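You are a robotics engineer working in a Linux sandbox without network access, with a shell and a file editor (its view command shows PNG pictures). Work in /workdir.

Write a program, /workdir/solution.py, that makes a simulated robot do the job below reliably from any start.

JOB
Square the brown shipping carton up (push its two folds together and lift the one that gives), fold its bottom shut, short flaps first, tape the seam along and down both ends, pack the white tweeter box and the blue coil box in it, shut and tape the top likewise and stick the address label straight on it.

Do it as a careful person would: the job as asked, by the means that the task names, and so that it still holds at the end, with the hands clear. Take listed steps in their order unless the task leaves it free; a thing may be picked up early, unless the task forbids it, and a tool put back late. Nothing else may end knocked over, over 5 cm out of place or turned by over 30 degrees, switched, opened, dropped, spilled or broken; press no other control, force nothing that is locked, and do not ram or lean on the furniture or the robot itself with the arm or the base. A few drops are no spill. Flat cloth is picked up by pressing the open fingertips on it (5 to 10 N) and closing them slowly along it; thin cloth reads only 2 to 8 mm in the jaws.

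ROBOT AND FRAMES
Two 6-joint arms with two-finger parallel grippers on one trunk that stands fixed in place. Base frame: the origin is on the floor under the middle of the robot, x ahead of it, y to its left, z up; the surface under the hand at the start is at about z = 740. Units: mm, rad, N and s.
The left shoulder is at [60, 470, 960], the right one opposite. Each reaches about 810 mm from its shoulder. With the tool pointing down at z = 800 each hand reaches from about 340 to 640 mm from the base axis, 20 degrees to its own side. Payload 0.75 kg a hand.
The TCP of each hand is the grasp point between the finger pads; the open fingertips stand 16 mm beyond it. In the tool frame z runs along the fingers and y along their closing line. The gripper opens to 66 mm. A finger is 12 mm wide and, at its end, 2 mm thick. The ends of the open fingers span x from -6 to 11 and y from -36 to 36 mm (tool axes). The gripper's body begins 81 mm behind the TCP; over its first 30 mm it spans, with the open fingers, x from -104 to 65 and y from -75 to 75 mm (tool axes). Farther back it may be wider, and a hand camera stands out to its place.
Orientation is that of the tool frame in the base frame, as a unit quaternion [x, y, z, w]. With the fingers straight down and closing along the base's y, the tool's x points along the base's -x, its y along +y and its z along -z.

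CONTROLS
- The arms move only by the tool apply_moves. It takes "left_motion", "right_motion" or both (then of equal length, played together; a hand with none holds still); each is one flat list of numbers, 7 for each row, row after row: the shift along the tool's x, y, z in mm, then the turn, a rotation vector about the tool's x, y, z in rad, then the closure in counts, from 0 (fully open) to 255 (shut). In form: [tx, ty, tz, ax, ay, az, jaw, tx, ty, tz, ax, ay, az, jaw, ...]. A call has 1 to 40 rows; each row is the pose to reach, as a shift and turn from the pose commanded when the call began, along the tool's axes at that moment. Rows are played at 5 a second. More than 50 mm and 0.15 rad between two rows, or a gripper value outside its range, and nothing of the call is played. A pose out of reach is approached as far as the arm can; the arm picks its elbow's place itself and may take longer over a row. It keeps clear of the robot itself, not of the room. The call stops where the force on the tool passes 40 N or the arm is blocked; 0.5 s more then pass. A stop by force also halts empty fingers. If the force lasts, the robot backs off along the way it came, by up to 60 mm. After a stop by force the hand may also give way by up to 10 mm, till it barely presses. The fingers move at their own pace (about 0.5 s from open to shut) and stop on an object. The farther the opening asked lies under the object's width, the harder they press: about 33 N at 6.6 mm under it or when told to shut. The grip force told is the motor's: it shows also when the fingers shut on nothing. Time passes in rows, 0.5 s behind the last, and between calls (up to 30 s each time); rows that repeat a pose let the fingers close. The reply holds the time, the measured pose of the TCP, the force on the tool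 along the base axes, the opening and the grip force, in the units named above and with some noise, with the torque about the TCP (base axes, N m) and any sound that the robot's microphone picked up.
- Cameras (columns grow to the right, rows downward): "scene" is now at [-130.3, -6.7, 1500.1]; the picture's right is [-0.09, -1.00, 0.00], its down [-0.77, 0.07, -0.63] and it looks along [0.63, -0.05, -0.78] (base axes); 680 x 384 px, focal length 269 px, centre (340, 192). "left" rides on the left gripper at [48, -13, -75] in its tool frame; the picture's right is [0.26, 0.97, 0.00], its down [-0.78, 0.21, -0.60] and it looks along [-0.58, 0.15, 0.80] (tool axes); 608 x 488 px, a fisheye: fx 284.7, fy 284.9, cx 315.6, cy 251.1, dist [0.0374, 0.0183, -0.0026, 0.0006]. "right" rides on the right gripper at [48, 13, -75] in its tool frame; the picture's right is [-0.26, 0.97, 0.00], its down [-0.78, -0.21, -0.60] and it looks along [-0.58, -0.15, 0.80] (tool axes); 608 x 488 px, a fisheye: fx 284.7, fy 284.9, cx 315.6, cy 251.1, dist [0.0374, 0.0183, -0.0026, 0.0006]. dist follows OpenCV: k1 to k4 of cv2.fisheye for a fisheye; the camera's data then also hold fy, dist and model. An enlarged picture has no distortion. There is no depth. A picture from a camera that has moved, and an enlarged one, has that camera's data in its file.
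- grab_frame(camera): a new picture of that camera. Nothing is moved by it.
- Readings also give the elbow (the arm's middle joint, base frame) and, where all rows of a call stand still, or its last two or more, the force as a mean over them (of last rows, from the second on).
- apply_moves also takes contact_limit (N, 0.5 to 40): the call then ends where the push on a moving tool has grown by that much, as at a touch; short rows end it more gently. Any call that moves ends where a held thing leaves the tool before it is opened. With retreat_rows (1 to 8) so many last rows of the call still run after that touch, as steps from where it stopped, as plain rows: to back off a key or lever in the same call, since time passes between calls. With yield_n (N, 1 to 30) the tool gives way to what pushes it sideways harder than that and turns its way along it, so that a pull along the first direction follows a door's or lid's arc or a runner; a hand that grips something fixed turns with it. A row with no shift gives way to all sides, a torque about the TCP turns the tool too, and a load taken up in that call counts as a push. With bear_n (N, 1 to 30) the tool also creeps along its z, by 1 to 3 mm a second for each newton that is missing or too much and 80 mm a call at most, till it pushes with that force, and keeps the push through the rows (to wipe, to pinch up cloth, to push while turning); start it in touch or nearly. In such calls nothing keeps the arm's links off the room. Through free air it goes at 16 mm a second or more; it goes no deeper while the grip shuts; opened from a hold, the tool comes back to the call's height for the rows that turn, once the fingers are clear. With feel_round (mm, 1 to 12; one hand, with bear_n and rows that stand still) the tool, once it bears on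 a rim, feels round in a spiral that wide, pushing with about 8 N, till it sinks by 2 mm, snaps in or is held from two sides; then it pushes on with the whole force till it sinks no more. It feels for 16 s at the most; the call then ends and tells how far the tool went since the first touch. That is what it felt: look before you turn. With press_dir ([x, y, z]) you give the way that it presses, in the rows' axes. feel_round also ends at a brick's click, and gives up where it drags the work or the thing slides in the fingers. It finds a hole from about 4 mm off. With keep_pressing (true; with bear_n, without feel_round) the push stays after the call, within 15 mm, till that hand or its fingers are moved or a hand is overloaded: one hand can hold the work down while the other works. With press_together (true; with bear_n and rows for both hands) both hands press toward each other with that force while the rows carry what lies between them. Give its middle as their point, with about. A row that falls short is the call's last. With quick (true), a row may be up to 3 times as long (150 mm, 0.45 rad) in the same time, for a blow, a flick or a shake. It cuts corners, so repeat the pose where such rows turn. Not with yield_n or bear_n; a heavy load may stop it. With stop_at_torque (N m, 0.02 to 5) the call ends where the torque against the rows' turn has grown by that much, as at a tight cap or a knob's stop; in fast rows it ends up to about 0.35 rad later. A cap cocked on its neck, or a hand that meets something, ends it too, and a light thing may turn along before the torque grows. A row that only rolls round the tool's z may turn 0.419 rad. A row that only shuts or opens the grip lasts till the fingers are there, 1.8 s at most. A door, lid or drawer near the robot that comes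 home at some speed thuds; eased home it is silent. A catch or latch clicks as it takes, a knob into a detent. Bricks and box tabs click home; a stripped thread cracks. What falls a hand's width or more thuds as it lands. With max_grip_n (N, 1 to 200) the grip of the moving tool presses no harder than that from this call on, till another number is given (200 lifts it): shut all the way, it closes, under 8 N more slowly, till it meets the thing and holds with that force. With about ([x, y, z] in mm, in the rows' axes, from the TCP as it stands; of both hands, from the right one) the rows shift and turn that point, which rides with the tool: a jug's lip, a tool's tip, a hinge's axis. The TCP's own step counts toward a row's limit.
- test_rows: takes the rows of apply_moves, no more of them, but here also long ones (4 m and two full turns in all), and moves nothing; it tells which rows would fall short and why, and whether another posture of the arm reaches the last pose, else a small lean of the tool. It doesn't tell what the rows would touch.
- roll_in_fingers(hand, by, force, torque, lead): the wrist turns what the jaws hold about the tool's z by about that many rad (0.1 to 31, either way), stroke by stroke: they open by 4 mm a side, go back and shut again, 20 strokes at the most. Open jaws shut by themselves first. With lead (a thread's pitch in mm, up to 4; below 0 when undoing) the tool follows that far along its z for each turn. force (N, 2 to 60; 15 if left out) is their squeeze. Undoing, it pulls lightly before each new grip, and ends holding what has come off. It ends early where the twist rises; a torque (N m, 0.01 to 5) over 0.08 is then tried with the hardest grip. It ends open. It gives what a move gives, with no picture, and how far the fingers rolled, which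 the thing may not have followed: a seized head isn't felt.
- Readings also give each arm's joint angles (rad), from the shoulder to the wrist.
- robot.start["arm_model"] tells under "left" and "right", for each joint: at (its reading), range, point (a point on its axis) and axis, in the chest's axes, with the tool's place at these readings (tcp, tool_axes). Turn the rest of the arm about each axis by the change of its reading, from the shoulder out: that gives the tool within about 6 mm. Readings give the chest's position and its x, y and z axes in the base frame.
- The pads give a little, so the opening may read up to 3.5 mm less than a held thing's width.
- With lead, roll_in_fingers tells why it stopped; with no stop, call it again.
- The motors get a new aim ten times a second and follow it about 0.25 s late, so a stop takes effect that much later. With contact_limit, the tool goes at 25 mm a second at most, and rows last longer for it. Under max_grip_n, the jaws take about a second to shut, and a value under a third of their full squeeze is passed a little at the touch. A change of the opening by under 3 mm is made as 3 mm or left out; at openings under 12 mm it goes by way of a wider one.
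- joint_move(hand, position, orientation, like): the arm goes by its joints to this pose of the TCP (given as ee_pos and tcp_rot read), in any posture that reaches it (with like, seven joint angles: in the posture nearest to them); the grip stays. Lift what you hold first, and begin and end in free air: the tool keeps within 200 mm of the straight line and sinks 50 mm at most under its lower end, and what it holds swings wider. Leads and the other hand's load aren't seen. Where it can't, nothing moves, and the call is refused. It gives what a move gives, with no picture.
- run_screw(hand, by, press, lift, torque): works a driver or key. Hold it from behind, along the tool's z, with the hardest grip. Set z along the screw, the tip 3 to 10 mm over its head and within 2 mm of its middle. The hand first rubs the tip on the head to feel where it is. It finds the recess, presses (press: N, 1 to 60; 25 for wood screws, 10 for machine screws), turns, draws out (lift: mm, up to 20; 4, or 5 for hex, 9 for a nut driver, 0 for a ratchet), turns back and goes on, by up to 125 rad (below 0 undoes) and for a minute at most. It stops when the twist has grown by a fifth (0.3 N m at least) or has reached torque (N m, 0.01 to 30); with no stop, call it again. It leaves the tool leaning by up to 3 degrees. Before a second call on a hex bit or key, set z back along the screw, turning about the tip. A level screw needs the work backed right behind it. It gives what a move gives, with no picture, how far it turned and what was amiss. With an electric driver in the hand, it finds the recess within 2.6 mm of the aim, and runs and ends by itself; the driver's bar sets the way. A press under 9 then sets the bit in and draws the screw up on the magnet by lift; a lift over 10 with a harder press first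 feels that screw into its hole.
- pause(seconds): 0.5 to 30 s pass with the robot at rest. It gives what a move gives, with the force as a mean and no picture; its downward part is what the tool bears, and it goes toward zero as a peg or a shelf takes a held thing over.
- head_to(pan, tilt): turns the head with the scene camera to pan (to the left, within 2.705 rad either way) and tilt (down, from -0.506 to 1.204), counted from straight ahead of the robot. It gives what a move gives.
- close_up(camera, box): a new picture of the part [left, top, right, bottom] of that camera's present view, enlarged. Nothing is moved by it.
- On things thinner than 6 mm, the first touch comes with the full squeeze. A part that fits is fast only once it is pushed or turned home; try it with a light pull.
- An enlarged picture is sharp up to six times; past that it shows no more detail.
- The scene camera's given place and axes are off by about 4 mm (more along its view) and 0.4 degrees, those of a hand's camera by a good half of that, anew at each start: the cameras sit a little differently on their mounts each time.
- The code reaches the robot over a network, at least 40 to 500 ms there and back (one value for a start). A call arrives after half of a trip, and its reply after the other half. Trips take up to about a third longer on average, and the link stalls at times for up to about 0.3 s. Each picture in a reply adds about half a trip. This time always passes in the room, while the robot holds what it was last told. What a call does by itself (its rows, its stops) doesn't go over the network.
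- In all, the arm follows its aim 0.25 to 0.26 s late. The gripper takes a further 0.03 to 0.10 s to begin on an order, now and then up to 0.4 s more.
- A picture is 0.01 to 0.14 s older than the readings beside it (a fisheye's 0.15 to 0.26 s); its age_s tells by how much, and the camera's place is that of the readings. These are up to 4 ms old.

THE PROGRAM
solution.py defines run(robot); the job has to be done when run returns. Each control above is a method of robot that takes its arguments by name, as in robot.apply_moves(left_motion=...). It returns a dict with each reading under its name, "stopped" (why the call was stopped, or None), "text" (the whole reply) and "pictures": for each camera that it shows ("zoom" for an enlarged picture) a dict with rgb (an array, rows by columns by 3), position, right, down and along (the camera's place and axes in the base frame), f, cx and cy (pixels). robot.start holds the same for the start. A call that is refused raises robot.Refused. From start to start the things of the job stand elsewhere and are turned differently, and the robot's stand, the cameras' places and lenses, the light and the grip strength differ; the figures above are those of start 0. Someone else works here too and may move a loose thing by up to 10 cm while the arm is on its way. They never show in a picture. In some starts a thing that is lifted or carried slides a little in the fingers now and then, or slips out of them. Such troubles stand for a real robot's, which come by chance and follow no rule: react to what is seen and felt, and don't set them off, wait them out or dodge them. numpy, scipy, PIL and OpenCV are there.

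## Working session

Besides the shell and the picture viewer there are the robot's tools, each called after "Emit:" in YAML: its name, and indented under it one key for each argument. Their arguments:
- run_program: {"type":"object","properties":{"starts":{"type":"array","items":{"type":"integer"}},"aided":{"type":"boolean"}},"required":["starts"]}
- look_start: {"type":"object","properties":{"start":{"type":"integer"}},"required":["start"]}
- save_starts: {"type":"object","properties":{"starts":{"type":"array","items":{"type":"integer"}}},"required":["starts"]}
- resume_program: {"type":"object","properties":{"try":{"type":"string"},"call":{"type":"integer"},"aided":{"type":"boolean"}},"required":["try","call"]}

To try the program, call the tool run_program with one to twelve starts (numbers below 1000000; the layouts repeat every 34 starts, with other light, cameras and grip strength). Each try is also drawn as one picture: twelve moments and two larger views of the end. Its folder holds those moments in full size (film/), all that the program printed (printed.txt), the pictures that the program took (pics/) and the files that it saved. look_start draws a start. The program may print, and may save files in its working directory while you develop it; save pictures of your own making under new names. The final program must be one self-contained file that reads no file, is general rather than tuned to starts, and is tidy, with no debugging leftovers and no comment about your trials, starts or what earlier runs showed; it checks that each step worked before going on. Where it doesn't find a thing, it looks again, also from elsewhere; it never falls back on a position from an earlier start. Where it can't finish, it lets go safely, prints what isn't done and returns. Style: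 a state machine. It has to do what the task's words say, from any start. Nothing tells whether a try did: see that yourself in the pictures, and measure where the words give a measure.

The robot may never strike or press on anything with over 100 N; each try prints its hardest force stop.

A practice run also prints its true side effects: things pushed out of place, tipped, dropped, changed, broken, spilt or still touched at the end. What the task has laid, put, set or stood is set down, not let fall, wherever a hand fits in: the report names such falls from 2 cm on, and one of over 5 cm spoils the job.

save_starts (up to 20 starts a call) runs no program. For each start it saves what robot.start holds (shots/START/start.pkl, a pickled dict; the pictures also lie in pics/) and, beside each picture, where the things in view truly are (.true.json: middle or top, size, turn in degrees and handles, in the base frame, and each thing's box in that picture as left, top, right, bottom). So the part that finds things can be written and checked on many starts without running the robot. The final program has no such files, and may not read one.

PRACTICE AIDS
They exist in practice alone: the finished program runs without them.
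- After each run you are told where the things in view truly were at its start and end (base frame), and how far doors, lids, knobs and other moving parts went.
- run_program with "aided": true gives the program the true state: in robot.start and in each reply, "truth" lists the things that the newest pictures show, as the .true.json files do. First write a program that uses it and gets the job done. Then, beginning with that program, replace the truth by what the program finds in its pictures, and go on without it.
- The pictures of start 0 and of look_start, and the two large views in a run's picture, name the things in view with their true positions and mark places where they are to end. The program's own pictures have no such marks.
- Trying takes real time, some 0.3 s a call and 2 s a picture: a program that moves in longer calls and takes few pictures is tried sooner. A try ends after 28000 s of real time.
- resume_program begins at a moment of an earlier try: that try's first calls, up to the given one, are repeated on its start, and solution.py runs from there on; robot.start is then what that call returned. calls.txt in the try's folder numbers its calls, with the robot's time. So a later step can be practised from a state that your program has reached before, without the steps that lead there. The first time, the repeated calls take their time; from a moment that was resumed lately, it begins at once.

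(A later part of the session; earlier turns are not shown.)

```bash
cd /workdir && ls src tools && grep -nE "^class |^def |^    def " solution.py | sed -n 1,260p
```

```text
src:
a_geometry.py
b_vision.py
c_things.py
d_rig.py
e_scene.py
f_plans.py
g_planner.py
h_job.py
z_dev.py

tools:
boxin.py
build.py
ed.py
last.sh
lg.sh
lib.py
ls_starts.py
mk.sh
mock.py
mockall.sh
mont.py
refit.py
remeasure.py
sf.py
sh.py
shortchk.py
tapeprof.py
tapes.py
top.py
tour.py
trail.py
26:class Trouble(Exception):
30:def check(condition, complaint):
35:def vec(*values):
39:def norm(v):
43:def unit(v):
47:def at(point, z):
52:def matrix(rotvec):
56:def rotvec(rotation):
60:def turn(axis, angle):
64:def sin(angle):
68:def cos(angle):
72:def heading(angle):
76:def azimuth(v):
80:def wrap(angle, period=360):
84:def ramp(x, low, high):
88:def tool(toward, tilt=0.0, roll=0.0):
93:def flush(toward, tilt, wall):
105:def put(point, axes, gap=None, on=TIP):
110:def shifted(pose, by, gap=None):
114:def between(a, b, share):
118:class Frame:
121:    def __init__(self, values):
125:    def __call__(self, along, across=0.0, up=0.0):
129:def apart(a, b):
134:def steps(a, b, length, angle):
155:def about_z(a):
160:def about_y(a):
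165:def forward(hand, q):
173:def wrist(hand, pose):
177:def inverse(hand, pose):
190:def hull(pose):
196:def room(hand, pose):
204:def filled(poses):
213:def swept(plan):
218:def ease(plan):
228:def best(options, rating, enough=8.0):
238:def choose(options, rating, what, enough=8.0):
244:def least(ratings):
256:def project(picture, points):
266:def rays(picture, pixels):
279:def tones(picture, cast, leeway):
287:def colour_cast(picture):
293:def colours(picture):
312:def sample(picture, colour, pixels):
318:def inside(picture, pixels, rim=0):
330:def prism(outline, height):
343:def block(length, width, height):
348:def drum(radius, height):
352:def corners(solid):
356:def first_hit(solids, eye, directions):
369:def clearance(points, solids):
374:def skeleton(solids):
380:def carried(solids, owners, points):
390:def outline(picture, solids, others=(), spacing=8.0):
423:def edges_near(picture, line, reach, width=4):
446:class Fit(namedtuple('Fit', 'values share count')):
450:    def sure(self):
454:def fit(model, guess, spread, others=(), reaches=(14, 8, 5, 4)):
488:def from_above(picture, colour, middle, half, cell):
496:def search(picture, model, guess, reach, turns, others=()):
505:    def drawing(solids, half):
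545:def placed(values, z, parts):
550:def flat_carton(values):
557:def tube(middle, axes, shear, upper, lower):
575:def lying_carton(values, shut=False):
581:def wall_middle(on_flaps):
585:def standing_carton(values, on_flaps):
591:def shut_carton(values):
595:def tray(values):
601:def box(name, values, floor=TRAY_FLOOR):
608:def feeder(values):
614:def label(middle, axes):
618:def stuck_label(values):
622:def gun(roller, axes):
630:def resting_gun(values):
644:class Stopped(Trouble):
648:def corrected(picture, errors):
659:class Arm:
662:    def __init__(self, hand, reply):
668:    def read(self, reply):
672:    def restart(self, gap):
677:    def recalibrate(self, errors):
682:    def pose(self):
686:    def tip(self):
690:    def lag(self):
694:    def holds(self):
697:    def command(self, pose):
707:    def shortfall(self):
713:class Rig:
716:    def __init__(self, robot):
722:    def call(self, control, **arguments):
732:    def take_over(self, hand):
741:    def wait(self, seconds):
745:    def move(self, plan, step=12.0, angle=0.1, rest=2, **options):
767:    def send(self, rows, options):
787:    def carry(self, hand, poses, **options):
797:    def shift(self, hand, by, gap=None, **options):
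800:    def grip(self, hand, gap, force=200):
805:    def settle(self, *hands):
816:    def advance(self, hand, way, distance, lag=4.0, step=3.0, stall=0.6, against=None, level=None):
837:    def turn_head(self, pan, tilt):
841:    def look(self, camera, points=None):
875:class Thing:
879:    def __init__(self, model, values, spread=(), kept=3):
882:    def at(self, place):
885:    def update(self, seen):
889:    def solids(self):
893:    def corners(self):
897:    def place(self):
901:    def yaw(self):
905:def taped(picture, line, across):
908:    def warmth(aside):
914:def gripper(pose):
922:def raised(hand, pose, z, inward):
931:def route(hand, start, goal, obstacles, load):
933:    def clear(pose):
953:class Scene:
956:    def __init__(self, rig):
961:    def solids(self, *but):
964:    def obstacles(self, *but):
968:    def travel(self, hand, goal, load=TIP, **options):
987:    def park(self, *hands):
993:    def table_edge(self):
997:    def in_front(self, thing):
1002:    def match(self, thing, pictures, reach):
1009:    def glance(self, name, *cameras, reach=110):
1017:    def locate(self, name):
1024:    def overview(self, camera):
1033:    def sight(self, name, thing, picture, reach, turns):
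1043:    def seek(self, name, *ways, reach=160, turns=180):
1056:    def measure(self, hand, held, solids_at):
1076:    def reach_for(self, name, planner):
1091:    def survey(self):
1102:    def face_carton(self):
1113:    def find_edges(self):
1122:    def calibrate(self):
1157:def part(plan, first, last=None):
1161:def offset(plan, shifts):
1165:def drawn_back(pose):
1169:def rim_plan(start, goal, tilt, roll):
1173:    def grip(values, up, gap):
1180:def drag_plan(hand, start, goal, point, toward, tilt, roll):
1188:def opened(flat, shear):
1193:def fold_pad(frame, along, up):
1198:def on_arc(frame, shear, push, up=0.0):
1203:def on_wall(frame, shear, up=0.0, tilt=-8):
1209:def square_plan(lying, swing, tilt):
1217:def raise_plan(lying, goal, on_flaps, swing, tilt):
1221:    def pinch(across, up, gap):
1224:    def hang(up, lean):
1234:def short_flap_plan(carton, on_flaps, tilt):
1249:def hold_pose(carton, on_flaps, up, along=-78.0, across=0.0, gap=60):
1255:def long_flap_plan(carton, on_flaps):
1263:def carry_plan(start, goal, up, lean, swing, roll):
1280:def tip_plan(carton, lying, lean, first, roll):
1286:    def pair(angle, gap, up):
1300:def gun_plan(values, roll=0, draw=None):
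1309:def shove_plan(start, goal, lean, along, tilt, roll):
1317:def topple_plan(edge, way, swing, tilt):
1324:def capsize_plan(handle, edge, way, tilt, roll):
1332:def roller_plan(carton, on_flaps, held, stations, easings=(0,)):
1336:    def pose(along, up, lean):
1344:def pack_plan(name, values, carton, floor, tilt, side):
1356:def peel_plan(values, swing, roll, tilt):
1364:def pinched(swing, roll):
1370:def label_spot(carton, aside):
1374:def lay_plan(spot, held, roll, tilt):
1384:def view_pose(carton, on_flaps):
1390:def dab_pose(spot, along, up):
1405:def grid(*ranges):
1409:def nearest(spots, values):
1423:def body(carton):
1428:class Planner:
1431:    def __init__(self, scene):
1435:    def spare(self, plan, *but):
1439:    def free(self, solids, *but):
1444:    def suit(self, planner, options, *but):
1450:    def sliding(self, start, goal):
1454:    def dragging(self, start, goal):
1472:    def squaring(self, lying):
1475:    def raising(self, lying, goal, on_flaps):
1478:    def short_flaps(self, carton, on_flaps):
1481:    def long_flaps(self, carton, on_flaps):
1484:    def carrying(self, start, goal, on_flaps):
1488:    def tipping(self, carton, lying):
1492:    def arming(self, values):
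1495:    def fetching(self, values, roll):
1499:    def shoving(self, values, home):
1513:    def toppling(self, values, by_handle):
1531:    def packing(self, name, values, carton, floor):
1535:    def peeling(self, values, swing, roll, *solids):
1542:    def stands(self, carton):
1546:    def tray_room(self, start, goal):
1555:    def tray_away(self, start):
1562:    def pinch_room(self, lying):
1565:    def flat_room(self, flat):
1579:    def flat_spot(self, flat):
1583:    def work_room(self, carton, on_flaps):
1595:    def standing_spot(self, lying, on_flaps):
1603:    def stroke(self, start, goal, spots, model, planner):
1625:    def lying_spot(self, carton):
1636:    def laying(self, spot, held, roll):
1639:    def labelling(self, carton, feeder, pinches, aside):
1650:    def pinches(self, feeder):
1655:    def tray_near(self, start, carton):
1682:def arrived(room_at, here, goal, strokes):
1687:class Job:
1691:    def __init__(self, robot):
1704:    def run(self, state):
1726:    def let_go(self):
1753:    def carton(self):
1757:    def unpacked(self):
1760:    def lying(self, values):
1763:    def standing(self, values, on_flaps, short=0, long=0):
1766:    def reach_for(self, name, planner):
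1774:    def locate_tray(self):
1783:    def slide_tray(self, goal):
1811:    def squeeze(self, plan):
1822:    def bring(self, room_at, spots, what):
1839:    def bring_to_work(self):
1842:    def check_shut(self, hand):
1849:    def survey(self):
1860:    def make_room(self):
1864:    def lay_out(self):
1883:    def flank(self, plan):
1889:    def push_open(self):
1908:    def take_fold(self):
1917:    def raise_fold(self):
1924:    def overbend(self):
1942:    def find_carton(self):
1958:    def stand_up(self):
1978:    def fold_short(self):
1991:    def fold_long(self):
2005:    def hold_flaps(self):
2019:    def take_gun(self):
2028:    def grip_handle(self, plan):
2034:    def raise_gun(self, plan, way_down):
2040:    def lay_gun_down(self):
2047:    def tape(self):
2064:    def find_gun(self):
2076:    def topple_gun(self):
2089:    def fetch_gun(self):
2106:    def shove_gun(self):
2113:    def check_tape(self):
2129:    def lay_over(self):
2144:    def pack(self):
2166:    def take_label(self):
2186:    def lay_label(self):
2208:    def find_label(self):
2219:    def press_label(self):
2234:    def dab(self, spot, along):
2238:    def tidy_up(self):
2244:def run(robot):
```

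```bash
cd /workdir && sed -n 1740,2246p solution.py
```

```text
        near = {hand: arm.pose._replace(gap=min(arm.gap + 12, OPEN)) for hand, arm in self.arms.items()
                if clearance(hull(arm.pose), things) < 40}
        for poses in (near, {hand: drawn_back(pose) for hand, pose in near.items()}) if near else ():
            with contextlib.suppress(Trouble):
                self.rig.move({hand: [pose] for hand, pose in poses.items()}, max_grip_n=200)
        for hand in HANDS:
            with contextlib.suppress(Trouble):
                self.scene.park(hand)
                self.rig.take_over(hand)

    # ------------------------------------------------------------ what several states need

    @property
    def carton(self):
        return self.things[CARTON].values

    @property
    def unpacked(self):
        return [name for name in BOXES if name not in self.packed]

    def lying(self, values):
        return Thing(functools.partial(lying_carton, shut=BOTTOM in self.done), values, [10], 4)

    def standing(self, values, on_flaps, short=0, long=0):
        return Thing(functools.partial(standing_carton, on_flaps=on_flaps), [*values[:3], short, short, long, long, 90], [8, 8, 8, 8, 5])

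    def reach_for(self, name, planner):
        def plan_for(values):
            rating, plan = planner(values)
            check(rating > -1, f'the {name} is out of reach')
            return plan

        return self.scene.reach_for(name, plan_for)

    def locate_tray(self):
        """Finds the tray, and the boxes that it has taken along."""
        before = self.things[PARTS_TRAY].values
        values = self.scene.locate(PARTS_TRAY).values
        for name in self.unpacked:
            self.things[name].values = self.things[name].values + values - before
            self.scene.glance(name, SCENE, reach=30)
        return values

    def slide_tray(self, goal):
        """The left hand slides the tray, with what is in it, to the goal."""
        start = self.things[PARTS_TRAY].values
        if norm((goal - start)[:2]) < 12:
            return
        plan = self.reach_for(PARTS_TRAY, lambda values: self.planner.sliding(values, vec(*goal[:2], values[2])))
        self.rig.move(part(plan, 1, 2))
        self.rig.settle(LEFT)
        self.rig.move(part(plan, 2, 3), step=6)
        left = self.arms[LEFT]
        if left.tip[1] < self.scene.left - 25:
            check(self.rig.advance(LEFT, -Z, 22, lag=2.5, step=2), 'the fingertips do not find the table')
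        else:       # at the table's edge a push would tip the tray
            self.rig.shift(LEFT, Z * np.clip(TABLE + 5 - left.tip[2], -8, 0), step=3)
        for _ in range(4):      # if the outer finger catches on the table's edge, the hand rises a little
            if self.rig.grip(LEFT, 0, 15) < 11:
                break
            self.rig.shift(LEFT, Z * (2.5 + max(left.lag[2], 0)), plan[LEFT][2].gap)
        check(2 < left.gap < 11, "the tray's rim was missed")
        self.rig.carry(LEFT, [shifted(plan[LEFT][3], Z * (left.aim.place - plan[LEFT][2].place)[2])], step=8)
        self.rig.grip(LEFT, 17)
        self.rig.move(part(plan, 4))
        self.things[PARTS_TRAY].values = vec(*goal[:2], start[2])
        for name in self.unpacked:
            self.things[name].values = self.things[name].values + at(goal - start, 0)
        self.scene.park(LEFT)
        check(norm((self.locate_tray() - goal)[:2]) < 15, 'the tray did not come along')

    def squeeze(self, plan):
        """The left hand comes to its wall, and the right one presses the carton against it; gives the rest of the plan."""
        self.rig.move(part(plan, 1, 2))
        self.rig.settle(*HANDS)
        self.rig.move({LEFT: plan[LEFT][2:3]}, step=4)
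        gone = self.rig.advance(RIGHT, unit(plan[RIGHT][2].place - plan[RIGHT][1].place), 44, lag=7, against=LEFT)
        check(gone, 'the fingertips do not meet the carton')
        tips = {hand: np.array([pose.place + pose.axes @ TIP for pose in poses]) for hand, poses in plan.items()}
        ways = [unit(right - left) * (gone - 14) for left, right in zip(tips[LEFT], tips[RIGHT])]
        return {LEFT: plan[LEFT][3:], RIGHT: [shifted(pose, -way) for pose, way in zip(plan[RIGHT], ways)][3:]}

    def bring(self, room_at, spots, what):
        """Unless there is room where the carton stands, slides and turns it, stroke by stroke, to a spot with room."""
        carrying, goal = functools.partial(self.planner.carrying, on_flaps=self.on_flaps), None
        for strokes in range(STROKES):
            if arrived(room_at, self.scene.locate(CARTON).values[:3], goal, strokes):
                return
            if goal is None:
                if self.planner.free(body(WORK_SPOTS[0]), CARTON, FEEDER) < 12:
                    self.slide_tray(self.planner.tray_away(self.locate_tray()))
                goal = choose(spots, lambda spot: least(rating(spot) for rating in (self.planner.stands, room_at)), what)
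            end = self.planner.stroke(self.carton[:3], goal, TURNING_SPOTS, body, carrying)
            plan = self.squeeze(self.reach_for(CARTON, lambda values: carrying(values[:3], end)))
            self.rig.move(part(plan, 0, -1), step=8, angle=0.07)
            self.things[CARTON].values[:3] = end
            self.rig.move(part(plan, -1), step=20)
        raise Trouble('the carton does not come to its spot')

    def bring_to_work(self):
        self.bring(functools.partial(self.planner.work_room, on_flaps=self.on_flaps), WORK_SPOTS, 'fold and tape the carton')

    def check_shut(self, hand):
        """The long flaps are shut if the fingertips that press on them are at the height of the walls."""
        height = self.arms[hand].tip[2] - wall_middle(self.on_flaps) - LONG_HINGE
        check(-8 < height < 10, 'the long flaps do not lie shut')

    # ------------------------------------------------------------ states: squaring up

    def survey(self):
        for hand in HANDS:
            self.rig.take_over(hand)
        self.things.clear()
        self.scene.park(*HANDS)
        self.rig.turn_head(-0.35, 0.85)
        self.scene.survey()
        self.scene.calibrate()
        self.tray_home, self.gun_home = (self.scene.locate(name).values.copy() for name in (PARTS_TRAY, TAPE_GUN))
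        return self.make_room

    def make_room(self):
        self.slide_tray(self.planner.tray_away(self.locate_tray()))
        return self.lay_out

    def lay_out(self):
        """Slides the flat carton to where both hands reach its folds."""
        goal = None
        for strokes in range(STROKES):
            if arrived(self.planner.flat_room, self.scene.locate(CARTON).values, goal, strokes):
                return self.push_open
            rating, goal = self.planner.flat_spot(self.carton)
            check(rating > 0, 'there is no room to square the carton')
            end = self.planner.stroke(self.carton, goal, FLAT_SPOTS, flat_carton, self.planner.dragging)
            plan = self.reach_for(CARTON, lambda values: self.planner.dragging(values, end))
            self.rig.move(part(plan, 1, 2))
            depths = {hand: self.rig.advance(hand, -Z, 36, lag=8 if hand == LEFT else 5.5) for hand in plan}
            check(all(depths.values()), 'the fingertips do not meet the carton')
            plan = offset(plan, {hand: Z * (10 - depth) for hand, depth in depths.items()})
            self.rig.move(part(plan, 2, -1), step=8)
            self.things[CARTON].values = end
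            self.rig.move(part(plan, -1), step=20)
        raise Trouble('the flat carton does not come to its spot')

    def flank(self, plan):
        """Takes the hands down beside the folds, the left one to the table."""
        self.rig.move(part(plan, 1, 2))
        self.rig.settle(*HANDS)
        check(self.rig.advance(LEFT, -Z, 21, lag=2.5), 'the left fingertips do not find the table')

    def push_open(self):
        """Pushes the folds together, and lifts the right one as it gives."""
        self.flank(self.reach_for(CARTON, lambda values: self.planner.squaring(opened(values, 0))))
        frame, left, right = Frame(opened(self.carton, 0)), self.arms[LEFT], self.arms[RIGHT]
        check(self.rig.advance(RIGHT, -Z, 21, lag=2.5), 'the right fingertip does not find the table')
        level = right.tip[2] + CREASE_HEIGHTS[self.attempt % len(CREASE_HEIGHTS)]
        self.rig.shift(RIGHT, Z * (level - right.aim.place[2] - (right.aim.axes @ TIP)[2]))
        self.rig.settle(RIGHT)
        check(self.rig.advance(RIGHT, -frame.u, 60, lag=14, stall=0.3, level=level), 'the folds were missed')
        fold = (left.aim.place + left.aim.axes @ TIP - frame.middle) @ frame.u
        self.things[CARTON] = self.lying([*frame(fold + LENGTH / 2 + 2)[:2], frame.yaw, 28])
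        span, lift = norm(right.tip - left.tip), [shifted(right.aim, Z * up - frame.u * push) for up, push in ((0, 0), (24, 0), (27, 7))]
        self.rig.move({RIGHT: lift[1:]}, step=4)
        self.rig.move({RIGHT: [on_arc(Frame(self.carton), shear, push) for shear, push in FOLD_ARC[:2]]}, step=10)
        if norm(right.tip - left.tip) > span - 3:
            self.rig.move({RIGHT: [*lift[1::-1], shifted(lift[0], frame.u * 25)]}, step=8)
            raise Trouble('the fold does not give')
        return self.raise_fold

    def take_fold(self):
        """Takes up the carton again where it has sprung back, part of the way or all of it."""
        if self.carton[3] < 12:
            self.things[CARTON] = Thing(flat_carton, vec(*Frame(self.carton)(WIDTH / 2)[:2], self.carton[2]))
            return self.lay_out
        self.flank(self.reach_for(CARTON, self.planner.squaring))
        self.rig.move({RIGHT: [on_arc(Frame(self.carton), self.carton[3], push, -5) for push in (-8, 12)]}, step=4)
        return self.raise_fold

    def raise_fold(self):
        frame = Frame(self.carton)
        self.rig.move({RIGHT: [on_arc(frame, shear, push) for shear, push in FOLD_ARC if shear >= min(self.carton[3] + 5, 86)]}, step=10)
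        self.carton[3] = 86
        check(self.scene.glance(CARTON, SCENE, reach=30) and self.carton[3] > 70, 'the carton has not risen')
        return self.overbend

    def overbend(self):
        """Bends the creases well past square, and holds them there, so that they spring back to square."""
        frame, right = Frame(self.carton), self.arms[RIGHT]
        check(self.rig.advance(RIGHT, -Z, 30, lag=4, step=2), 'the finger does not meet the carton')
        pressed, found = (pose.place - on_arc(frame, self.carton[3], 0).place for pose in (right.aim, right.pose))
        self.rig.shift(LEFT, Z * 8 - frame.u * 10)
        self.scene.park(LEFT)
        self.rig.move({RIGHT: [shifted(on_arc(frame, shear, 0), pressed) for shear in range(90, 111, 5)]}, step=10)
        # The crease would close on the outer fingertip, so the inner one takes over.
        self.rig.move({RIGHT: [shifted(on_wall(frame, shear, tilt=tilt), found) for shear, tilt in ((114, 0), (120, -8), (130, -8))]}, step=8)
        self.rig.advance(RIGHT, -Z, 20, lag=2.5, step=2)
        self.rig.wait(90)
        self.rig.move({RIGHT: [shifted(on_wall(frame, shear, up), found) for shear, up in ((128, 0), (115, 0), (100, 2), (90, 70))]}, step=10)
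        self.carton[3] = 90
        check(self.scene.glance(CARTON, SCENE) and abs(self.carton[3] - 90) < 8, 'the carton is not square')
        self.done.add(SQUARE)
        return self.stand_up

    def find_carton(self):
        """Looks how the carton has come to rest, and goes on from there."""
        self.scene.park(*HANDS)
        place, upended = self.carton[:3], BOTTOM not in self.done
        if SQUARE not in self.done:
            cases = [(self.lying([*place, shear]), self.take_fold) for shear in (5, 30, 55, 85)]
        elif upended or PACK in self.done:
            cases = [*((self.standing(place, upended, short), self.fold_short) for short in (0, 45, 90)),
                     (self.standing(place, upended, 90, SPRUNG), self.fold_long), (self.lying([*place, 90]), self.stand_up)]
        else:
            cases = [(self.standing(place, False), self.pack), (self.lying([*place, 90]), self.stand_up),
                     (self.standing(place, True, 90, 90), self.lay_over)]
        state = cases[self.scene.seek(CARTON, *(thing for thing, _ in cases), reach=200, turns=48)][1]
        self.on_flaps = upended or state == self.lay_over
        return state

    def stand_up(self):
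        """Takes the lying carton by its upper long flap, and stands it with that end up."""
        goal = self.planner.standing_spot(self.carton, self.on_flaps)
        plan = self.reach_for(CARTON, lambda values: self.planner.raising(values, goal, self.on_flaps))
        self.rig.move(part(plan, 1, 2))
        self.rig.settle(RIGHT)
        self.rig.move(part(plan, 2, 3))
        self.rig.move(part(plan, 3, 4), step=5, rest=5, max_grip_n=200)
        check(0.8 < self.arms[RIGHT].gap < 12, 'the flap was missed')
        self.things[CARTON] = self.standing(goal, self.on_flaps)
        self.rig.carry(RIGHT, plan[RIGHT][4:8], step=10, angle=0.07)
        self.rig.advance(RIGHT, -Z, 70, step=4)
        self.rig.grip(RIGHT, 30)
        self.rig.shift(RIGHT, Z * 75)
        self.scene.park(RIGHT)
        check(self.scene.glance(CARTON, SCENE), 'the carton does not stand')
        return self.fold_short if self.on_flaps else self.pack

    # ------------------------------------------------------------ states: shutting an end

    def fold_short(self):
        self.bring_to_work()
        plan = self.reach_for(CARTON, lambda values: self.planner.short_flaps(values, self.on_flaps))
        self.rig.move(part(plan, 1, 2), max_grip_n=200)
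        self.rig.settle(*HANDS)
        self.rig.move(part(plan, 2, -5), step=8)
        for k in (-5, -4, -3):
            with contextlib.suppress(Stopped):
                self.rig.move(part(plan, k, k + 1), rest=4)
        self.rig.move(part(plan, -3), step=15)
        self.carton[3:5] = 90
        return self.fold_long

    def fold_long(self):
        if self.attempt:
            self.bring_to_work()
        plan = self.reach_for(CARTON, lambda values: self.planner.long_flaps(values, self.on_flaps))
        self.rig.move(part(plan, 1, 2))
        self.rig.settle(*HANDS)
        self.rig.move(part(plan, 2), step=6)
        for hand in HANDS:
            self.rig.advance(hand, -Z, 30, lag=2.5)
            self.check_shut(hand)
        clear = wall_middle(self.on_flaps) + LONG_HINGE + 78
        self.rig.move({hand: [raised(hand, arm.aim, clear, 0)] for hand, arm in self.arms.items()})
        return self.hold_flaps

    def hold_flaps(self):
        """Brings the half of the seam that is not taped to the right, and holds the flaps down with the left hand."""
        self.carton[5:7] = 90 if self.halves else SPRUNG
        self.scene.park(RIGHT)
        self.bring_to_work()
        self.scene.park(RIGHT)
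        plan = self.reach_for(CARTON, lambda values: (0, {LEFT: [hold_pose(values, self.on_flaps, up) for up in (75, 15)]}))
        self.rig.settle(LEFT)
        self.rig.move(part(plan, 1), step=8)
        self.rig.advance(LEFT, -Z, 51, lag=9)
        self.check_shut(LEFT)
        self.carton[5:7] = 90
        return self.take_gun

    def take_gun(self):
        self.scene.free_hands = [RIGHT]
        plan = self.reach_for(TAPE_GUN, self.planner.arming)
        check(self.scene.glance(CARTON, SCENE, reach=30), 'the carton is not where it was held')
        if apart(self.things[TAPE_GUN].values, self.gun_home) > 50:
            self.gun_home = self.things[TAPE_GUN].values[:3]
        self.raise_gun(plan, gun_plan(self.gun_home))
        return self.tape

    def grip_handle(self, plan):
        self.rig.move({RIGHT: [shifted(plan[RIGHT][1], Z * 15)]}, step=7)
        self.rig.settle(RIGHT)
        self.rig.move(part(plan, 1, 2), step=5)
        check(15 < self.rig.grip(RIGHT, 0) < 35, "the tape gun's handle was missed")

    def raise_gun(self, plan, way_down):
        self.grip_handle(plan)
        del self.things[TAPE_GUN]
        self.held_gun, self.way_down = IN_LINE, way_down[RIGHT][::-1]
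        self.rig.carry(RIGHT, plan[RIGHT][2:], step=15, angle=0.08, rest=4)

    def lay_gun_down(self):
        *arc, down, above = self.way_down
        self.rig.carry(RIGHT, [*arc, down._replace(gap=0)], step=15, angle=0.08)
        self.rig.grip(RIGHT, OPEN)
        self.things[TAPE_GUN], self.held_gun = Thing(resting_gun, self.gun_home), None
        self.rig.move({RIGHT: [above]})

    def tape(self):
        """Tapes from the middle of the seam to its right end, and down that end."""
        for stretch in ROLLER_WAY:
            check(self.arms[RIGHT].holds, 'the tape gun is not in the hand')
            seen = self.scene.measure(RIGHT, self.held_gun, gun)
            if stretch is ALONG_SEAM:       # pressed down, the gun gives, as it should; only its sideways drift is made up for
                axle = self.held_gun.axes[:, 2]
                deeper = Z * min(2 * self.attempt, 6)
                seen = shifted(self.held_gun, axle * (axle @ (seen.place - self.held_gun.place)) - deeper)
            self.held_gun = seen
            self.rig.move(roller_plan(self.carton, self.on_flaps, seen, stretch, range(0, 13, 3)), step=8, angle=0.06, rest=4)
        self.stroked = True
        self.lay_gun_down()
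        self.rig.move({LEFT: [hold_pose(self.carton, self.on_flaps, 70)]})
        self.scene.free_hands = HANDS
        return self.check_tape

    def find_gun(self):
        """Looks how the gun has come to rest, in case it has slipped from the hand."""
        self.scene.park(*HANDS)
        self.scene.seek(TAPE_GUN, *(Thing(resting_gun, [*self.gun_home, *rest], [4, 8]) for rest in GUN_RESTS), reach=330)
        values = self.things[TAPE_GUN].values
        values[2] = wrap(values[2])
        if values[4]:
            return self.topple_gun
        if values[3] or apart(values, self.gun_home) > 40:
            return self.fetch_gun
        return self.check_tape if self.stroked else self.hold_flaps

    def topple_gun(self):
        """Tips the upright gun over. On its roller it slides away from a push; a second try takes the other means."""
        by_handle = (self.things[TAPE_GUN].values[3] > 0) != self.attempt % 2
        plan = self.reach_for(TAPE_GUN, lambda values: self.planner.toppling(values, by_handle))
        if by_handle:
            self.grip_handle(plan)
        else:
            self.rig.move(part(plan, 1, 2))
            self.rig.settle(RIGHT)
        self.rig.move(part(plan, 2, -1), step=8, rest=7)
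        self.rig.move(part(plan, -1), step=8)
        return self.find_gun

    def fetch_gun(self):
        """Takes the gun up and lays it on its plate: in its place, or turned if the wrist cannot do it in one go."""
        lying = self.things[TAPE_GUN].values

        def ways(roll, swing):
            return self.planner.fetching(lying, roll), self.planner.fetching(self.gun_home + Z * swing, roll + lying[3])

        options = [(roll, swing) for swing in (0, 45, -45, 90, -90) for roll in (lying[3], lying[3] + 180)]
        room_left, (roll, swing) = best(options, lambda option: min(rating for rating, _ in ways(*option)), 2)
        if room_left < 0:
            return self.shove_gun
        way_down = ways(roll, swing)[1][1]
        self.raise_gun(self.reach_for(TAPE_GUN, lambda values: self.planner.fetching(values, roll)), way_down)
        self.scene.travel(RIGHT, self.way_down[0])
        self.lay_gun_down()
        return self.find_gun

    def shove_gun(self):
        plan = self.reach_for(TAPE_GUN, lambda values: self.planner.shoving(values, self.gun_home))
        self.grip_handle(plan)
        self.rig.move(part(plan, 2, -1), step=8, rest=7)
        self.rig.move(part(plan, -1))
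        return self.find_gun

    def check_tape(self):
        self.stroked = False
        frame = Frame(self.scene.locate(CARTON).values)
        top = wall_middle(self.on_flaps) - TABLE + LONG_HINGE
        self.scene.travel(RIGHT, view_pose(self.carton, self.on_flaps), rest=6)
        seam = [frame(along, 0, top) for along in range(0, int(LENGTH / 2 + CARD), 3)]
        end = [frame(LENGTH / 2 + CARD, 0, top - down) for down in range(0, 41, 3)]
        check(taped(self.rig.look(RIGHT), seam + end, frame.v), 'the tape does not cover the seam and the end')
        self.halves += 1
        if self.halves == 1:
            self.carton[2] -= 180
            return self.hold_flaps
        self.halves = 0
        self.done.add(BOTTOM if self.on_flaps else TOP)
        return self.lay_over if self.on_flaps else self.take_label

    def lay_over(self):
        self.bring(lambda carton: self.planner.lying_spot(carton)[0] * 2, TIPPING_SPOTS, 'lay the carton over')
        lying = self.planner.lying_spot(self.carton[:3])[1]
        plan = self.squeeze(self.reach_for(CARTON, lambda values: self.planner.tipping(values, lying)))
        self.rig.move(plan, step=8, angle=0.06)
        for hand in HANDS:      # a fingertip that has dug into the card comes free as the fingers open
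            self.rig.grip(hand, OPEN)
        self.on_flaps = False
        self.things[CARTON] = self.lying(lying)
        self.scene.park(*HANDS)
        check(self.scene.glance(CARTON, SCENE), 'the carton does not lie on its side')
        return self.stand_up

    # ------------------------------------------------------------ states: packing and labelling

    def pack(self):
        name = self.unpacked[0]
        floor = TABLE + 4 + sum(BOXES[other][2] for other in self.packed)
        self.scene.locate(CARTON)
        self.slide_tray(self.planner.tray_near(self.locate_tray(), self.carton))
        plan = self.reach_for(name, lambda values: self.planner.packing(name, values, self.carton, floor))
        self.rig.move({RIGHT: [shifted(plan[RIGHT][1], Z * 32)]})
        self.rig.settle(RIGHT)
        self.rig.move(part(plan, 1, 2), step=6)
        check(abs(self.rig.grip(RIGHT, 0, 10) - BOXES[name][0]) < 5, f'the {name} box was missed')
        self.rig.carry(RIGHT, plan[RIGHT][2:6], step=15)
        check(abs(self.arms[RIGHT].gap - BOXES[name][0]) < 5, f'the {name} box has slipped')
        self.rig.move(part(plan, 6), step=3)
        self.rig.grip(RIGHT, OPEN)
        self.rig.move({RIGHT: [plan[RIGHT][4]._replace(gap=OPEN)]})
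        self.packed.append(name)
        del self.things[name]
        if self.unpacked:
            return self.pack
        self.done.add(PACK)
        return self.fold_short

    def take_label(self):
        self.scene.park(*HANDS)
        self.things[CARTON] = Thing(shut_carton, self.carton[:3])
        feeder = self.scene.locate(FEEDER).values
        pinches = collections.deque(self.planner.pinches(feeder))
        pinches.rotate(-self.attempt)
        for self.aside in (0, 35):      # the label goes left of the middle only if there is no other way
            labelling = functools.partial(self.planner.labelling, feeder=feeder, pinches=pinches, aside=self.aside)
            if any(self.planner.stands(spot) > 0 and labelling(spot)[0] > 0.4 for spot in LABEL_SPOTS):
                break
        self.bring(lambda carton: labelling(carton)[0], LABEL_SPOTS, 'stick the label on')
        self.pinch = labelling(self.carton)[1]
        plan = self.reach_for(FEEDER, lambda values: self.planner.peeling(values, *self.pinch, *self.things[CARTON].solids))
        self.rig.move(part(plan, 1, 2))
        self.rig.settle(LEFT)
        self.rig.move(part(plan, 2, 3), step=4)
        self.rig.grip(LEFT, 0)
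        self.rig.move(part(plan, 4), step=5)
        return self.lay_label

    def lay_label(self):
        """The left hand lays the label down as the cameras guide it; the right one holds it while the left lets go."""
        held, roll = pinched(*self.pinch), self.pinch[1]
        spot = label_spot(self.carton, self.aside)
        self.scene.travel(LEFT, self.planner.laying(spot, held, roll)[1][LEFT][0], skeleton(label(*held[:2])))
        self.scene.travel(RIGHT, view_pose(spot, False))
        check(self.scene.glance(CARTON, SCENE, RIGHT), 'the carton is not in its place')
        spot = label_spot(self.carton, self.aside)
        for _ in range(2):
            self.rig.settle(LEFT)
            held = self.scene.measure(LEFT, held, label)
            plan = self.planner.laying(spot, held, roll)[1]
            self.rig.move(part(plan, 0, 1), rest=4)
        self.rig.move(part(plan, 1, 6), step=4)
        self.scene.travel(RIGHT, dab_pose(spot, 20, 70))
        self.dab(spot, 20)
        self.rig.move(part(plan, 6), step=4)
        self.scene.park(LEFT)
        self.rig.shift(RIGHT, Z * 50)
        self.things[STUCK_LABEL] = Thing(stuck_label, spot)
        return self.press_label

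    def find_label(self):
        """Looks whether the label is still on the feeder, or on the carton by now; else it should be in the hand."""
        self.scene.park(*HANDS)
        if self.scene.glance(FEEDER, SCENE) or not self.pinch:
            return self.take_label
        self.things[STUCK_LABEL] = Thing(stuck_label, label_spot(self.scene.locate(CARTON).values, self.aside))
        if self.scene.glance(STUCK_LABEL, SCENE, reach=40):
            return self.press_label
        del self.things[STUCK_LABEL]
        return self.lay_label

    def press_label(self):
        self.scene.park(RIGHT)
        check(self.scene.glance(STUCK_LABEL, SCENE, reach=40), 'the label is not on the carton')
        spot = self.things[STUCK_LABEL].values
        self.scene.travel(RIGHT, dab_pose(spot, 48, 50))
        for along in (48, -15, -48):
            self.dab(spot, along)
            self.rig.shift(RIGHT, Z * 30)
        self.scene.park(RIGHT)
        self.scene.locate(CARTON)
        check(self.scene.glance(STUCK_LABEL, SCENE, reach=40), 'the label is not on the carton')
        if abs(self.things[STUCK_LABEL].yaw - self.carton[2]) < 5:
            self.done.add(STICK)
        return self.tidy_up

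    def dab(self, spot, along):
        self.rig.move({RIGHT: [dab_pose(spot, along, 25), dab_pose(spot, along, 8)]})
        self.rig.advance(RIGHT, -Z, 24, lag=3)

    def tidy_up(self):
        self.scene.park(RIGHT)
        self.slide_tray(self.tray_home)
        self.done.add(TIDY)


def run(robot):
    job = Job(robot)
    job.run(job.survey)
```

```bash
cd /workdir && sed -n 640,872p solution.py; echo ......; sed -n 1230,1262p solution.py; echo ......; sed -n 1342,1356p solution.py; echo ......; sed -n 1670,1750p solution.py
```

```text
SCENE = 'scene'
SHOULDER_LIFT = np.eye(6)[1]


class Stopped(Trouble):
    """The robot ended a move early."""


def corrected(picture, errors):
    """The picture with its camera's true place. Errors: six joint offsets, then the mount's shift and turn."""
    read = true = Pose(np.zeros(3), np.eye(3))
    if picture['camera'] in HANDS:
        read, true = (forward(picture['camera'], picture['joints'] + offsets) for offsets in (0, errors[:6]))
    place, axes = picture['given']
    right, down, along = (true.axes @ matrix(errors[9:]) @ read.axes.T @ axes).T
    return {**picture, 'position': true.place + true.axes @ (read.axes.T @ (place - read.place) + errors[6:9]),
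            'right': right, 'down': down, 'along': along}


class Arm:
    """One arm: the pose wanted (aim), the pose sent for it, and where the hand has got to."""

    def __init__(self, hand, reply):
        self.hand, self.errors = hand, np.zeros(12)
        self.play = vec((0.12, 1.08, 0.38, 0.18, 0.17, 0.2), (0, -1.35, -0.34, 0, -0.04, 0))     # friction and sag
        self.read(reply)
        self.restart(OPEN)

    def read(self, reply):
        self.joints = np.delete(reply[self.hand + '_joint angles'], 2)
        self.gap, self.force = reply[self.hand + '_finger_gap'], vec(*reply[self.hand + '_ft_force'])

    def restart(self, gap):
        """After a stop the robot counts its rows from about where the hand is."""
        self.aim, self.sent, self.in_step = self.pose._replace(gap=gap), forward(self.hand, self.joints), False
        self.slack, self.trim = np.zeros(6), np.zeros((2, 6))

    def recalibrate(self, errors):
        self.aim = forward(self.hand, inverse(self.hand, self.aim) + (errors - self.errors)[:6])._replace(gap=self.aim.gap)
        self.errors = errors

    @property
    def pose(self):
        return forward(self.hand, self.joints + self.errors[:6])

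    @property
    def tip(self):
        return self.pose.place + self.pose.axes @ TIP

    @property
    def lag(self):
        return self.pose.place - self.aim.place

    @property
    def holds(self):
        return self.aim.gap == 0 and self.gap > 1.5

    def command(self, pose):
        """Takes a new aim, and gives the pose to send for it: one that leads by the joints' friction and sag."""
        q = inverse(self.hand, pose)
        travel = np.degrees(q - inverse(self.hand, self.aim))
        self.aim, self.slack = pose, np.clip(self.slack + np.clip(travel / 0.12, -1.2, 1.2), -1, 1)
        far = (norm(wrist(self.hand, pose)[:2]) - 450) / 100
        friction, sag = self.play + self.trim + np.outer((0.18, -0.33), SHOULDER_LIFT) * far
        lead = np.radians(self.slack * friction + sag)
        return forward(self.hand, q + lead - self.errors[:6])._replace(gap=pose.gap)

    def shortfall(self):
        """The friction and the sag that would explain what the hand, at rest in free air, misses its aim by."""
        miss = np.clip(np.degrees(inverse(self.hand, self.aim) - self.joints - self.errors[:6]), -1, 1)
        return vec(self.slack, np.ones(6)) * miss * (np.abs(self.slack) > 0.9), miss


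class Rig:
    """The robot's controls, in the base frame and calibrated."""

    def __init__(self, robot):
        self.robot = robot
        self.arms = {hand: Arm(hand, robot.start) for hand in HANDS}
        self.casts = {camera: colour_cast(picture) for camera, picture in robot.start['pictures'].items()}
        self.head_errors, self.view = np.zeros(12), None

    def call(self, control, **arguments):
        try:
            reply = getattr(self.robot, control)(**arguments)
        except self.robot.Refused as refusal:
            raise Trouble(f'{control} was refused: {refusal}') from None
        if 'left_joint angles' in reply:
            for arm in self.arms.values():
                arm.read(reply)
        return reply

    def take_over(self, hand):
        """A small move by the joints makes the robot count its rows from a known pose: the one asked for."""
        arm = self.arms[hand]
        here = forward(hand, arm.joints)
        asked = shifted(here, Z * 10 + unit(at(SHOULDER[hand] - here.place, 0)) * 30)
        self.call('joint_move', hand=hand, position=asked.place.tolist(), orientation=Rotation.from_matrix(asked.axes).as_quat().tolist())
        arm.restart(arm.aim.gap)
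        arm.sent, arm.in_step = asked, True

    def wait(self, seconds):
        for part in np.diff(np.linspace(0, seconds, int(np.ceil(seconds / 30)) + 1)):
            self.call('pause', seconds=float(part))

    def move(self, plan, step=12.0, angle=0.1, rest=2, **options):
        """Takes each hand of the plan through its poses, in time with the other, and rests there for some rows."""
        aims = {hand: [self.arms[hand].aim] for hand in plan}
        for goals in zip(*plan.values()):
            n = max(steps(aims[hand][-1], goal, step, angle) for hand, goal in zip(plan, goals))
            for path, goal in zip(aims.values(), goals):
                start = path[-1]
                goal = goal._replace(gap=start.gap) if goal.gap is None else goal
                path += [between(start, goal, k / n) for k in range(1, n + 1)]
        for hand, path in aims.items():
            limit = min(room(hand, path[0]), 0) - 3
            check(all(room(hand, pose) > limit for pose in path[1:]), f'the {hand} hand cannot follow its path')
        rows = {hand: [self.arms[hand].sent] for hand in plan}
        for poses in list(zip(*aims.values()))[1:]:
            goals = [self.arms[hand].command(pose) for hand, pose in zip(plan, poses)]
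            n = max(steps(path[-1], goal, 48, 0.145) for path, goal in zip(rows.values(), goals))
            for path, goal in zip(rows.values(), goals):
                path += [between(path[-1], goal, k / n) for k in range(1, n + 1)]
        rows = {hand: path[1:] + path[-1:] * rest for hand, path in rows.items()}
        for first in range(0, len(rows[hand]), 40):
            self.send({hand: path[first:first + 40] for hand, path in rows.items()}, options)

    def send(self, rows, options):
        motions = {}
        for hand, path in rows.items():
            place, axes, _ = self.arms[hand].sent
            motions[hand + '_motion'] = [float(x) for pose in path for x in (
                *(axes.T @ (pose.place - place)), *rotvec(axes.T @ pose.axes), round(255 * (1 - pose.gap / OPEN)))]
        reply = self.call('apply_moves', **motions, **options)
        short = re.search(r'(\w+) hand out of reach.*?row (\d+)(?:.*?short by ([\d.]+) mm)?', reply['text'])
        for hand, arm in self.arms.items():
            if reply['stopped'] or short and hand in rows:
                arm.restart(rows[hand][-1].gap if hand in rows else arm.aim.gap)
        if reply['stopped']:
            raise Stopped(reply['stopped'])
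        for hand, path in rows.items():
            self.arms[hand].sent = path[int(short[2]) - 1 if short else -1]
        if short:       # the robot counts its next rows from as far as the arm could go
            arm = self.arms[short[1]]
            arm.sent = shifted(arm.sent, -unit(wrist(arm.hand, arm.sent)) * float(short[3] or 0))
            raise Stopped(short[0])

    def carry(self, hand, poses, **options):
        """Takes a hand that holds something through the poses; after a stop it goes on from where it is."""
        arm, path = self.arms[hand], filled([self.arms[hand].aim, *poses])[1:]
        for _ in range(2):
            with contextlib.suppress(Stopped):
                return self.move({hand: poses}, **options)
            check(arm.holds, f'the {hand} hand has lost what it held')
            poses = path[np.argmin([norm(pose.place - arm.aim.place) for pose in path]):]
        self.move({hand: poses}, **options)

    def shift(self, hand, by, gap=None, **options):
        self.move({hand: [shifted(self.arms[hand].aim, by, gap)]}, **options)

    def grip(self, hand, gap, force=200):
        """Opens or shuts the fingers, and gives the opening that they have come to."""
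        self.shift(hand, 0, gap, rest=7, max_grip_n=force)
        return self.arms[hand].gap

    def settle(self, *hands):
        for _ in range(3):
            off = [self.arms[hand] for hand in hands if norm(self.arms[hand].lag) > 1.5]
            if not off:
                break
            for arm in off:
                change, miss = arm.shortfall()
                arm.trim += 0.4 * change
                arm.slack = np.where(np.abs(miss) > 0.12, np.sign(miss), arm.slack)
            self.move({arm.hand: [arm.aim] for arm in off})

    def advance(self, hand, way, distance, lag=4.0, step=3.0, stall=0.6, against=None, level=None):
        """Moves a hand along the way till it stalls, missing that share of each step, and has fallen behind by `lag`;
        gives how far, or None. What a hand that it presses against gives way counts too. Till they touch, the
        fingertips are kept at the `level`."""
        def behind():
            return ((self.arms[against].lag if against else 0) - self.arms[hand].lag) @ way

        if way[2] < -0.9:       # near its shoulder an arm is much stiffer upward
            give = (norm((self.arms[hand].tip - SHOULDER[hand])[:2]) / 450) ** 2 / 2.5
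            step, lag = min(step, 10 * give), min(lag, 17 * give)
        free = behind()
        for gone in np.arange(step, distance + step, step):
            before = behind()
            rise = 0.6 * np.clip(level - self.arms[hand].tip[2], -3, 3) if level and before - free < 1 else 0
            self.shift(hand, way * step + Z * rise, rest=1)
            if gone == step or behind() - before < stall * step:
                free = behind()
            if behind() - free > lag or self.arms[hand].force[2] > 28:
                return gone
        return None

    def turn_head(self, pan, tilt):
        self.call('head_to', pan=pan, tilt=tilt)
        self.view = self.look(SCENE)

    def look(self, camera, points=None):
        """A calibrated picture; the scene camera zooms in on the points."""
        if points is None or camera != SCENE:
            picture = self.call('grab_frame', camera=camera)['pictures'][camera]
        else:
            pixels, size = project(self.view, points), vec(*self.view['rgb'].shape[1::-1])
            half = size / 2 * np.clip((np.ptp(pixels, axis=0) + 24) / size, 1 / 5, 1).max()
            middle = np.clip((pixels.min(0) + pixels.max(0)) / 2, half, size - half)
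            box = [int(round(x)) for x in (*(middle - half), *(middle + half))]
            picture = self.call('close_up', camera=camera, box=box)['pictures']['zoom']
        axes = np.stack([picture['right'], picture['down'], picture['along']], 1)
        picture = {**picture, 'camera': camera, 'cast': self.casts[camera], 'given': (vec(*picture['position']), axes), 'maps': {}}
        if camera == SCENE:
            return corrected(picture, self.head_errors)
        return corrected({**picture, 'joints': self.arms[camera].joints}, self.arms[camera].errors)


# ---------------------------------------------------------------- the scene

CARTON, PARTS_TRAY, TAPE_GUN, FEEDER, STUCK_LABEL = 'carton', 'tray', 'tape gun', 'label feeder', 'label'
WORKPLACE = vec(440, -280, TABLE)
TABLE_TOP = Solid(WORKPLACE - Z * 50, np.eye(3), block(1000, 1400, 100), None)
ROBOT_BODY = Solid(PLATFORM - vec(300, 0, 30), np.eye(3), block(600, 1200, 60), None)
PARK = {LEFT: Pose(vec(240, 230, 1040), tool(-50), OPEN), RIGHT: Pose(vec(300, -740, 1060), tool(0), OPEN)}
OVERHEAD = {LEFT: Pose(vec(310, -40, 1020), tool(-60, 50, 180), OPEN), RIGHT: Pose(vec(380, -400, 1060), tool(20, 45, 180), OPEN)}
# Place, azimuth, tilt and roll of varied postures in which the hand cameras see the table.
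POSTURES = {LEFT: [(250, 70, 940, -80, 40, 0), (360, 40, 950, -120, 40, 0), (290, 60, 920, -40, 40, 180),
                   (340, -30, 920, 10, 20, 180), (310, -30, 920, 0, 40, 0), (270, -120, 930, -90, 50, 180),
                   (420, -140, 920, -80, 50, 180)],
            RIGHT: [(270, -600, 920, 120, 30, 0), (270, -590, 900, 40, 50, 0), (350, -580, 930, 40, 40, 180),
                    (400, -180, 950, 70, 50, 180), (340, -20, 950, -10, 0, 0), (370, -70, 920, -10, 50, 180),
                    (290, -180, 920, -20, 50, 180)]}
......
    return {RIGHT: [pinch(-135, 70, OPEN), pinch(-143, 0, OPEN), pinch(-88, 0, OPEN), held, clear,
                    between(lifted, high, 0.3), high, hang(40, -5), hang(0, -5), hang(90, 0)]}


def short_flap_plan(carton, on_flaps, tilt):
    """Each hand's inner finger folds a short flap in; then the fingers close over flap and wall to crease it."""
    frame, hinge = Frame(carton), wall_middle(on_flaps) - TABLE + SHORT_HINGE
    stations = [(-25, 120, OPEN), (-16, 56, OPEN)]
    stations += [(54 * sin(a) - 2 * cos(a), 54 * cos(a) + 2 * sin(a), OPEN) for a in (*range(0, 121, 15), 130)]
    stations += [(26, -36, 30), (16, -36, 20), (42, -30, OPEN), (50, 10, OPEN), (45, 110, OPEN)]
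    plan = {}
    for hand, side, lean in ((LEFT, -1, tilt), (RIGHT, 1, 12)):
        axes = turn(frame.u, 12) @ tool(frame.yaw + 90 + 90 * side, lean, 90 * side)
        inner = -np.sign(axes[:, 1] @ frame.u) * side
        plan[hand] = [put(frame(side * (LENGTH / 2 - inward), 15, hinge + up), axes, gap, TIP + Y * inner * gap / 2)
                      for inward, up, gap in stations]
    return plan


def hold_pose(carton, on_flaps, up, along=-78.0, across=0.0, gap=60):
    """The left hand over the long flaps."""
    frame = Frame(carton)
    return put(frame(along, across, wall_middle(on_flaps) - TABLE + LONG_HINGE + up), tool(frame.yaw, 40, 180), gap)


def long_flap_plan(carton, on_flaps):
    """The left hand folds the near long flap and the right hand the far one, opposite each other."""
    frame, hinge = Frame(carton), wall_middle(on_flaps) - TABLE + LONG_HINGE
    stations = [(118, 115), (118, 58), (84, 58), (62, 56), (42, 50), (28, 34), (22, 15), (24, 0)]
    return {LEFT: [hold_pose(carton, on_flaps, up, -48, -min(across, 106), 0) for across, up in stations],
            RIGHT: [put(frame(-62, across, hinge + up), tool(frame.yaw + 180, 30, 180), 0) for across, up in stations]}


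......


def pack_plan(name, values, carton, floor, tilt, side):
    """The right hand takes a box across its width, and sets it down in the middle of the carton."""
    frame, grip = Frame(carton), BOXES[name][2] - 20
    take, leave = tool(values[2] + side, tilt), tool(frame.yaw + 90, tilt)
    over = wall_middle(False) + LONG_HINGE + FLAP + grip + 32
    away = at(values, TABLE) - frame.middle
    beside = frame.middle + unit(away) * min(norm(away), 220)
    return {RIGHT: [*(put(at(values, TRAY_FLOOR + grip + up), take, gap) for up, gap in ((75, OPEN), (0, OPEN), (60, 0))),
                    put(at(beside, over), take, 0),
                    *(put(at(frame(0, 20), z), leave, 0) for z in (over, floor + grip + 20, floor + grip - 3))]}


def peel_plan(values, swing, roll, tilt):
......
STEPS = SQUARE, BOTTOM, PACK, TOP, STICK, TIDY = ('square the carton', 'shut the bottom', 'pack the boxes', 'shut the top',
                                                  'stick the label on straight', 'put the tray back')
CREASE_HEIGHTS = 9, 7.5, 10.5       # a fold gives only if it is pushed at the crease between its two layers
FOLD_ARC = (20, 22), (28, 16), (36, 12), (45, 9), (55, 7), (65, 5), (76, 4), (86, 3)      # its angle, and the push in mm
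TRIES, STROKES = 8, 13
# After trouble a state begins anew, or these earlier ones do.
FALLBACK = {**dict.fromkeys(('push_open', 'take_fold', 'raise_fold', 'overbend', 'stand_up', 'fold_short', 'fold_long', 'lay_over'),
                            'find_carton'),
            **dict.fromkeys(('take_gun', 'tape', 'topple_gun', 'fetch_gun', 'shove_gun'), 'find_gun'), 'check_tape': 'hold_flaps',
            **dict.fromkeys(('take_label', 'lay_label'), 'find_label')}


def arrived(room_at, here, goal, strokes):
    """Whether the carton has room enough here; the more strokes it has taken, the less will do."""
    return room_at(here) > (0 if strokes and apart(here, goal) < 15 else max(3 - strokes / 3, 0))


class Job:
    """The state machine. Each state does one step, checks it and returns the next state; after trouble the hands
    let go and the state begins anew, with a fresh look."""

    def __init__(self, robot):
        self.rig = Rig(robot)
        self.scene = Scene(self.rig)
        self.planner = Planner(self.scene)
        self.things, self.arms = self.scene.things, self.rig.arms
        self.on_flaps = True            # the carton stands on its top flaps while its bottom is shut
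        self.halves = 0                 # how many halves of the seam are taped
        self.stroked = False            # tape has been laid, but not looked at
        self.attempt = 0                # how often the present state has been tried before
        self.packed = []
        self.tray_home = self.gun_home = self.held_gun = self.way_down = self.pinch = self.aside = None
        self.done = set()

    def run(self, state):
        tries = collections.Counter()
        while state:
            step = state.__name__, self.on_flaps, self.halves, len(self.packed)
            self.attempt = tries[step]
            tries[step] += 1
            if self.attempt == TRIES:
                break
            try:
                state = state()
            except Exception as trouble:        # whatever went wrong, the hands let go safely
                print(f'{state.__name__}: {trouble}')
                self.let_go()
                state = getattr(self, FALLBACK.get(state.__name__, state.__name__))
        with contextlib.suppress(Trouble):
            if TIDY not in self.done and self.tray_home is not None:
                self.tidy_up()
        with contextlib.suppress(Trouble):
            self.scene.park(*HANDS)
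        left = [step for step in STEPS if step not in self.done]
        print(f'Not done: {", ".join(left)}.' if left else 'The job is done.')

    def let_go(self):
        """Sets down what the right hand holds; opens the fingers a little, draws the hands back and parks them."""
        right = self.arms[RIGHT]
        for attempt in range(5):
            with contextlib.suppress(Trouble):
                if right.holds and self.held_gun and attempt < 3:
                    self.rig.move({RIGHT: [right.pose._replace(gap=0) if attempt else drawn_back(right.pose)]})
                    self.lay_gun_down()
                elif right.holds:
                    self.rig.advance(RIGHT, -Z, 240, step=5)
                    self.rig.grip(RIGHT, min(right.gap + 25, OPEN))
                    self.rig.shift(RIGHT, Z * 60)
        self.held_gun, self.scene.free_hands = None, HANDS
        things = [TABLE_TOP, *self.scene.solids()]
        near = {hand: arm.pose._replace(gap=min(arm.gap + 12, OPEN)) for hand, arm in self.arms.items()
                if clearance(hull(arm.pose), things) < 40}
        for poses in (near, {hand: drawn_back(pose) for hand, pose in near.items()}) if near else ():
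            with contextlib.suppress(Trouble):
                self.rig.move({hand: [pose] for hand, pose in poses.items()}, max_grip_n=200)
        for hand in HANDS:
            with contextlib.suppress(Trouble):
                self.scene.park(hand)
                self.rig.take_over(hand)

    # ------------------------------------------------------------ what several states need
```

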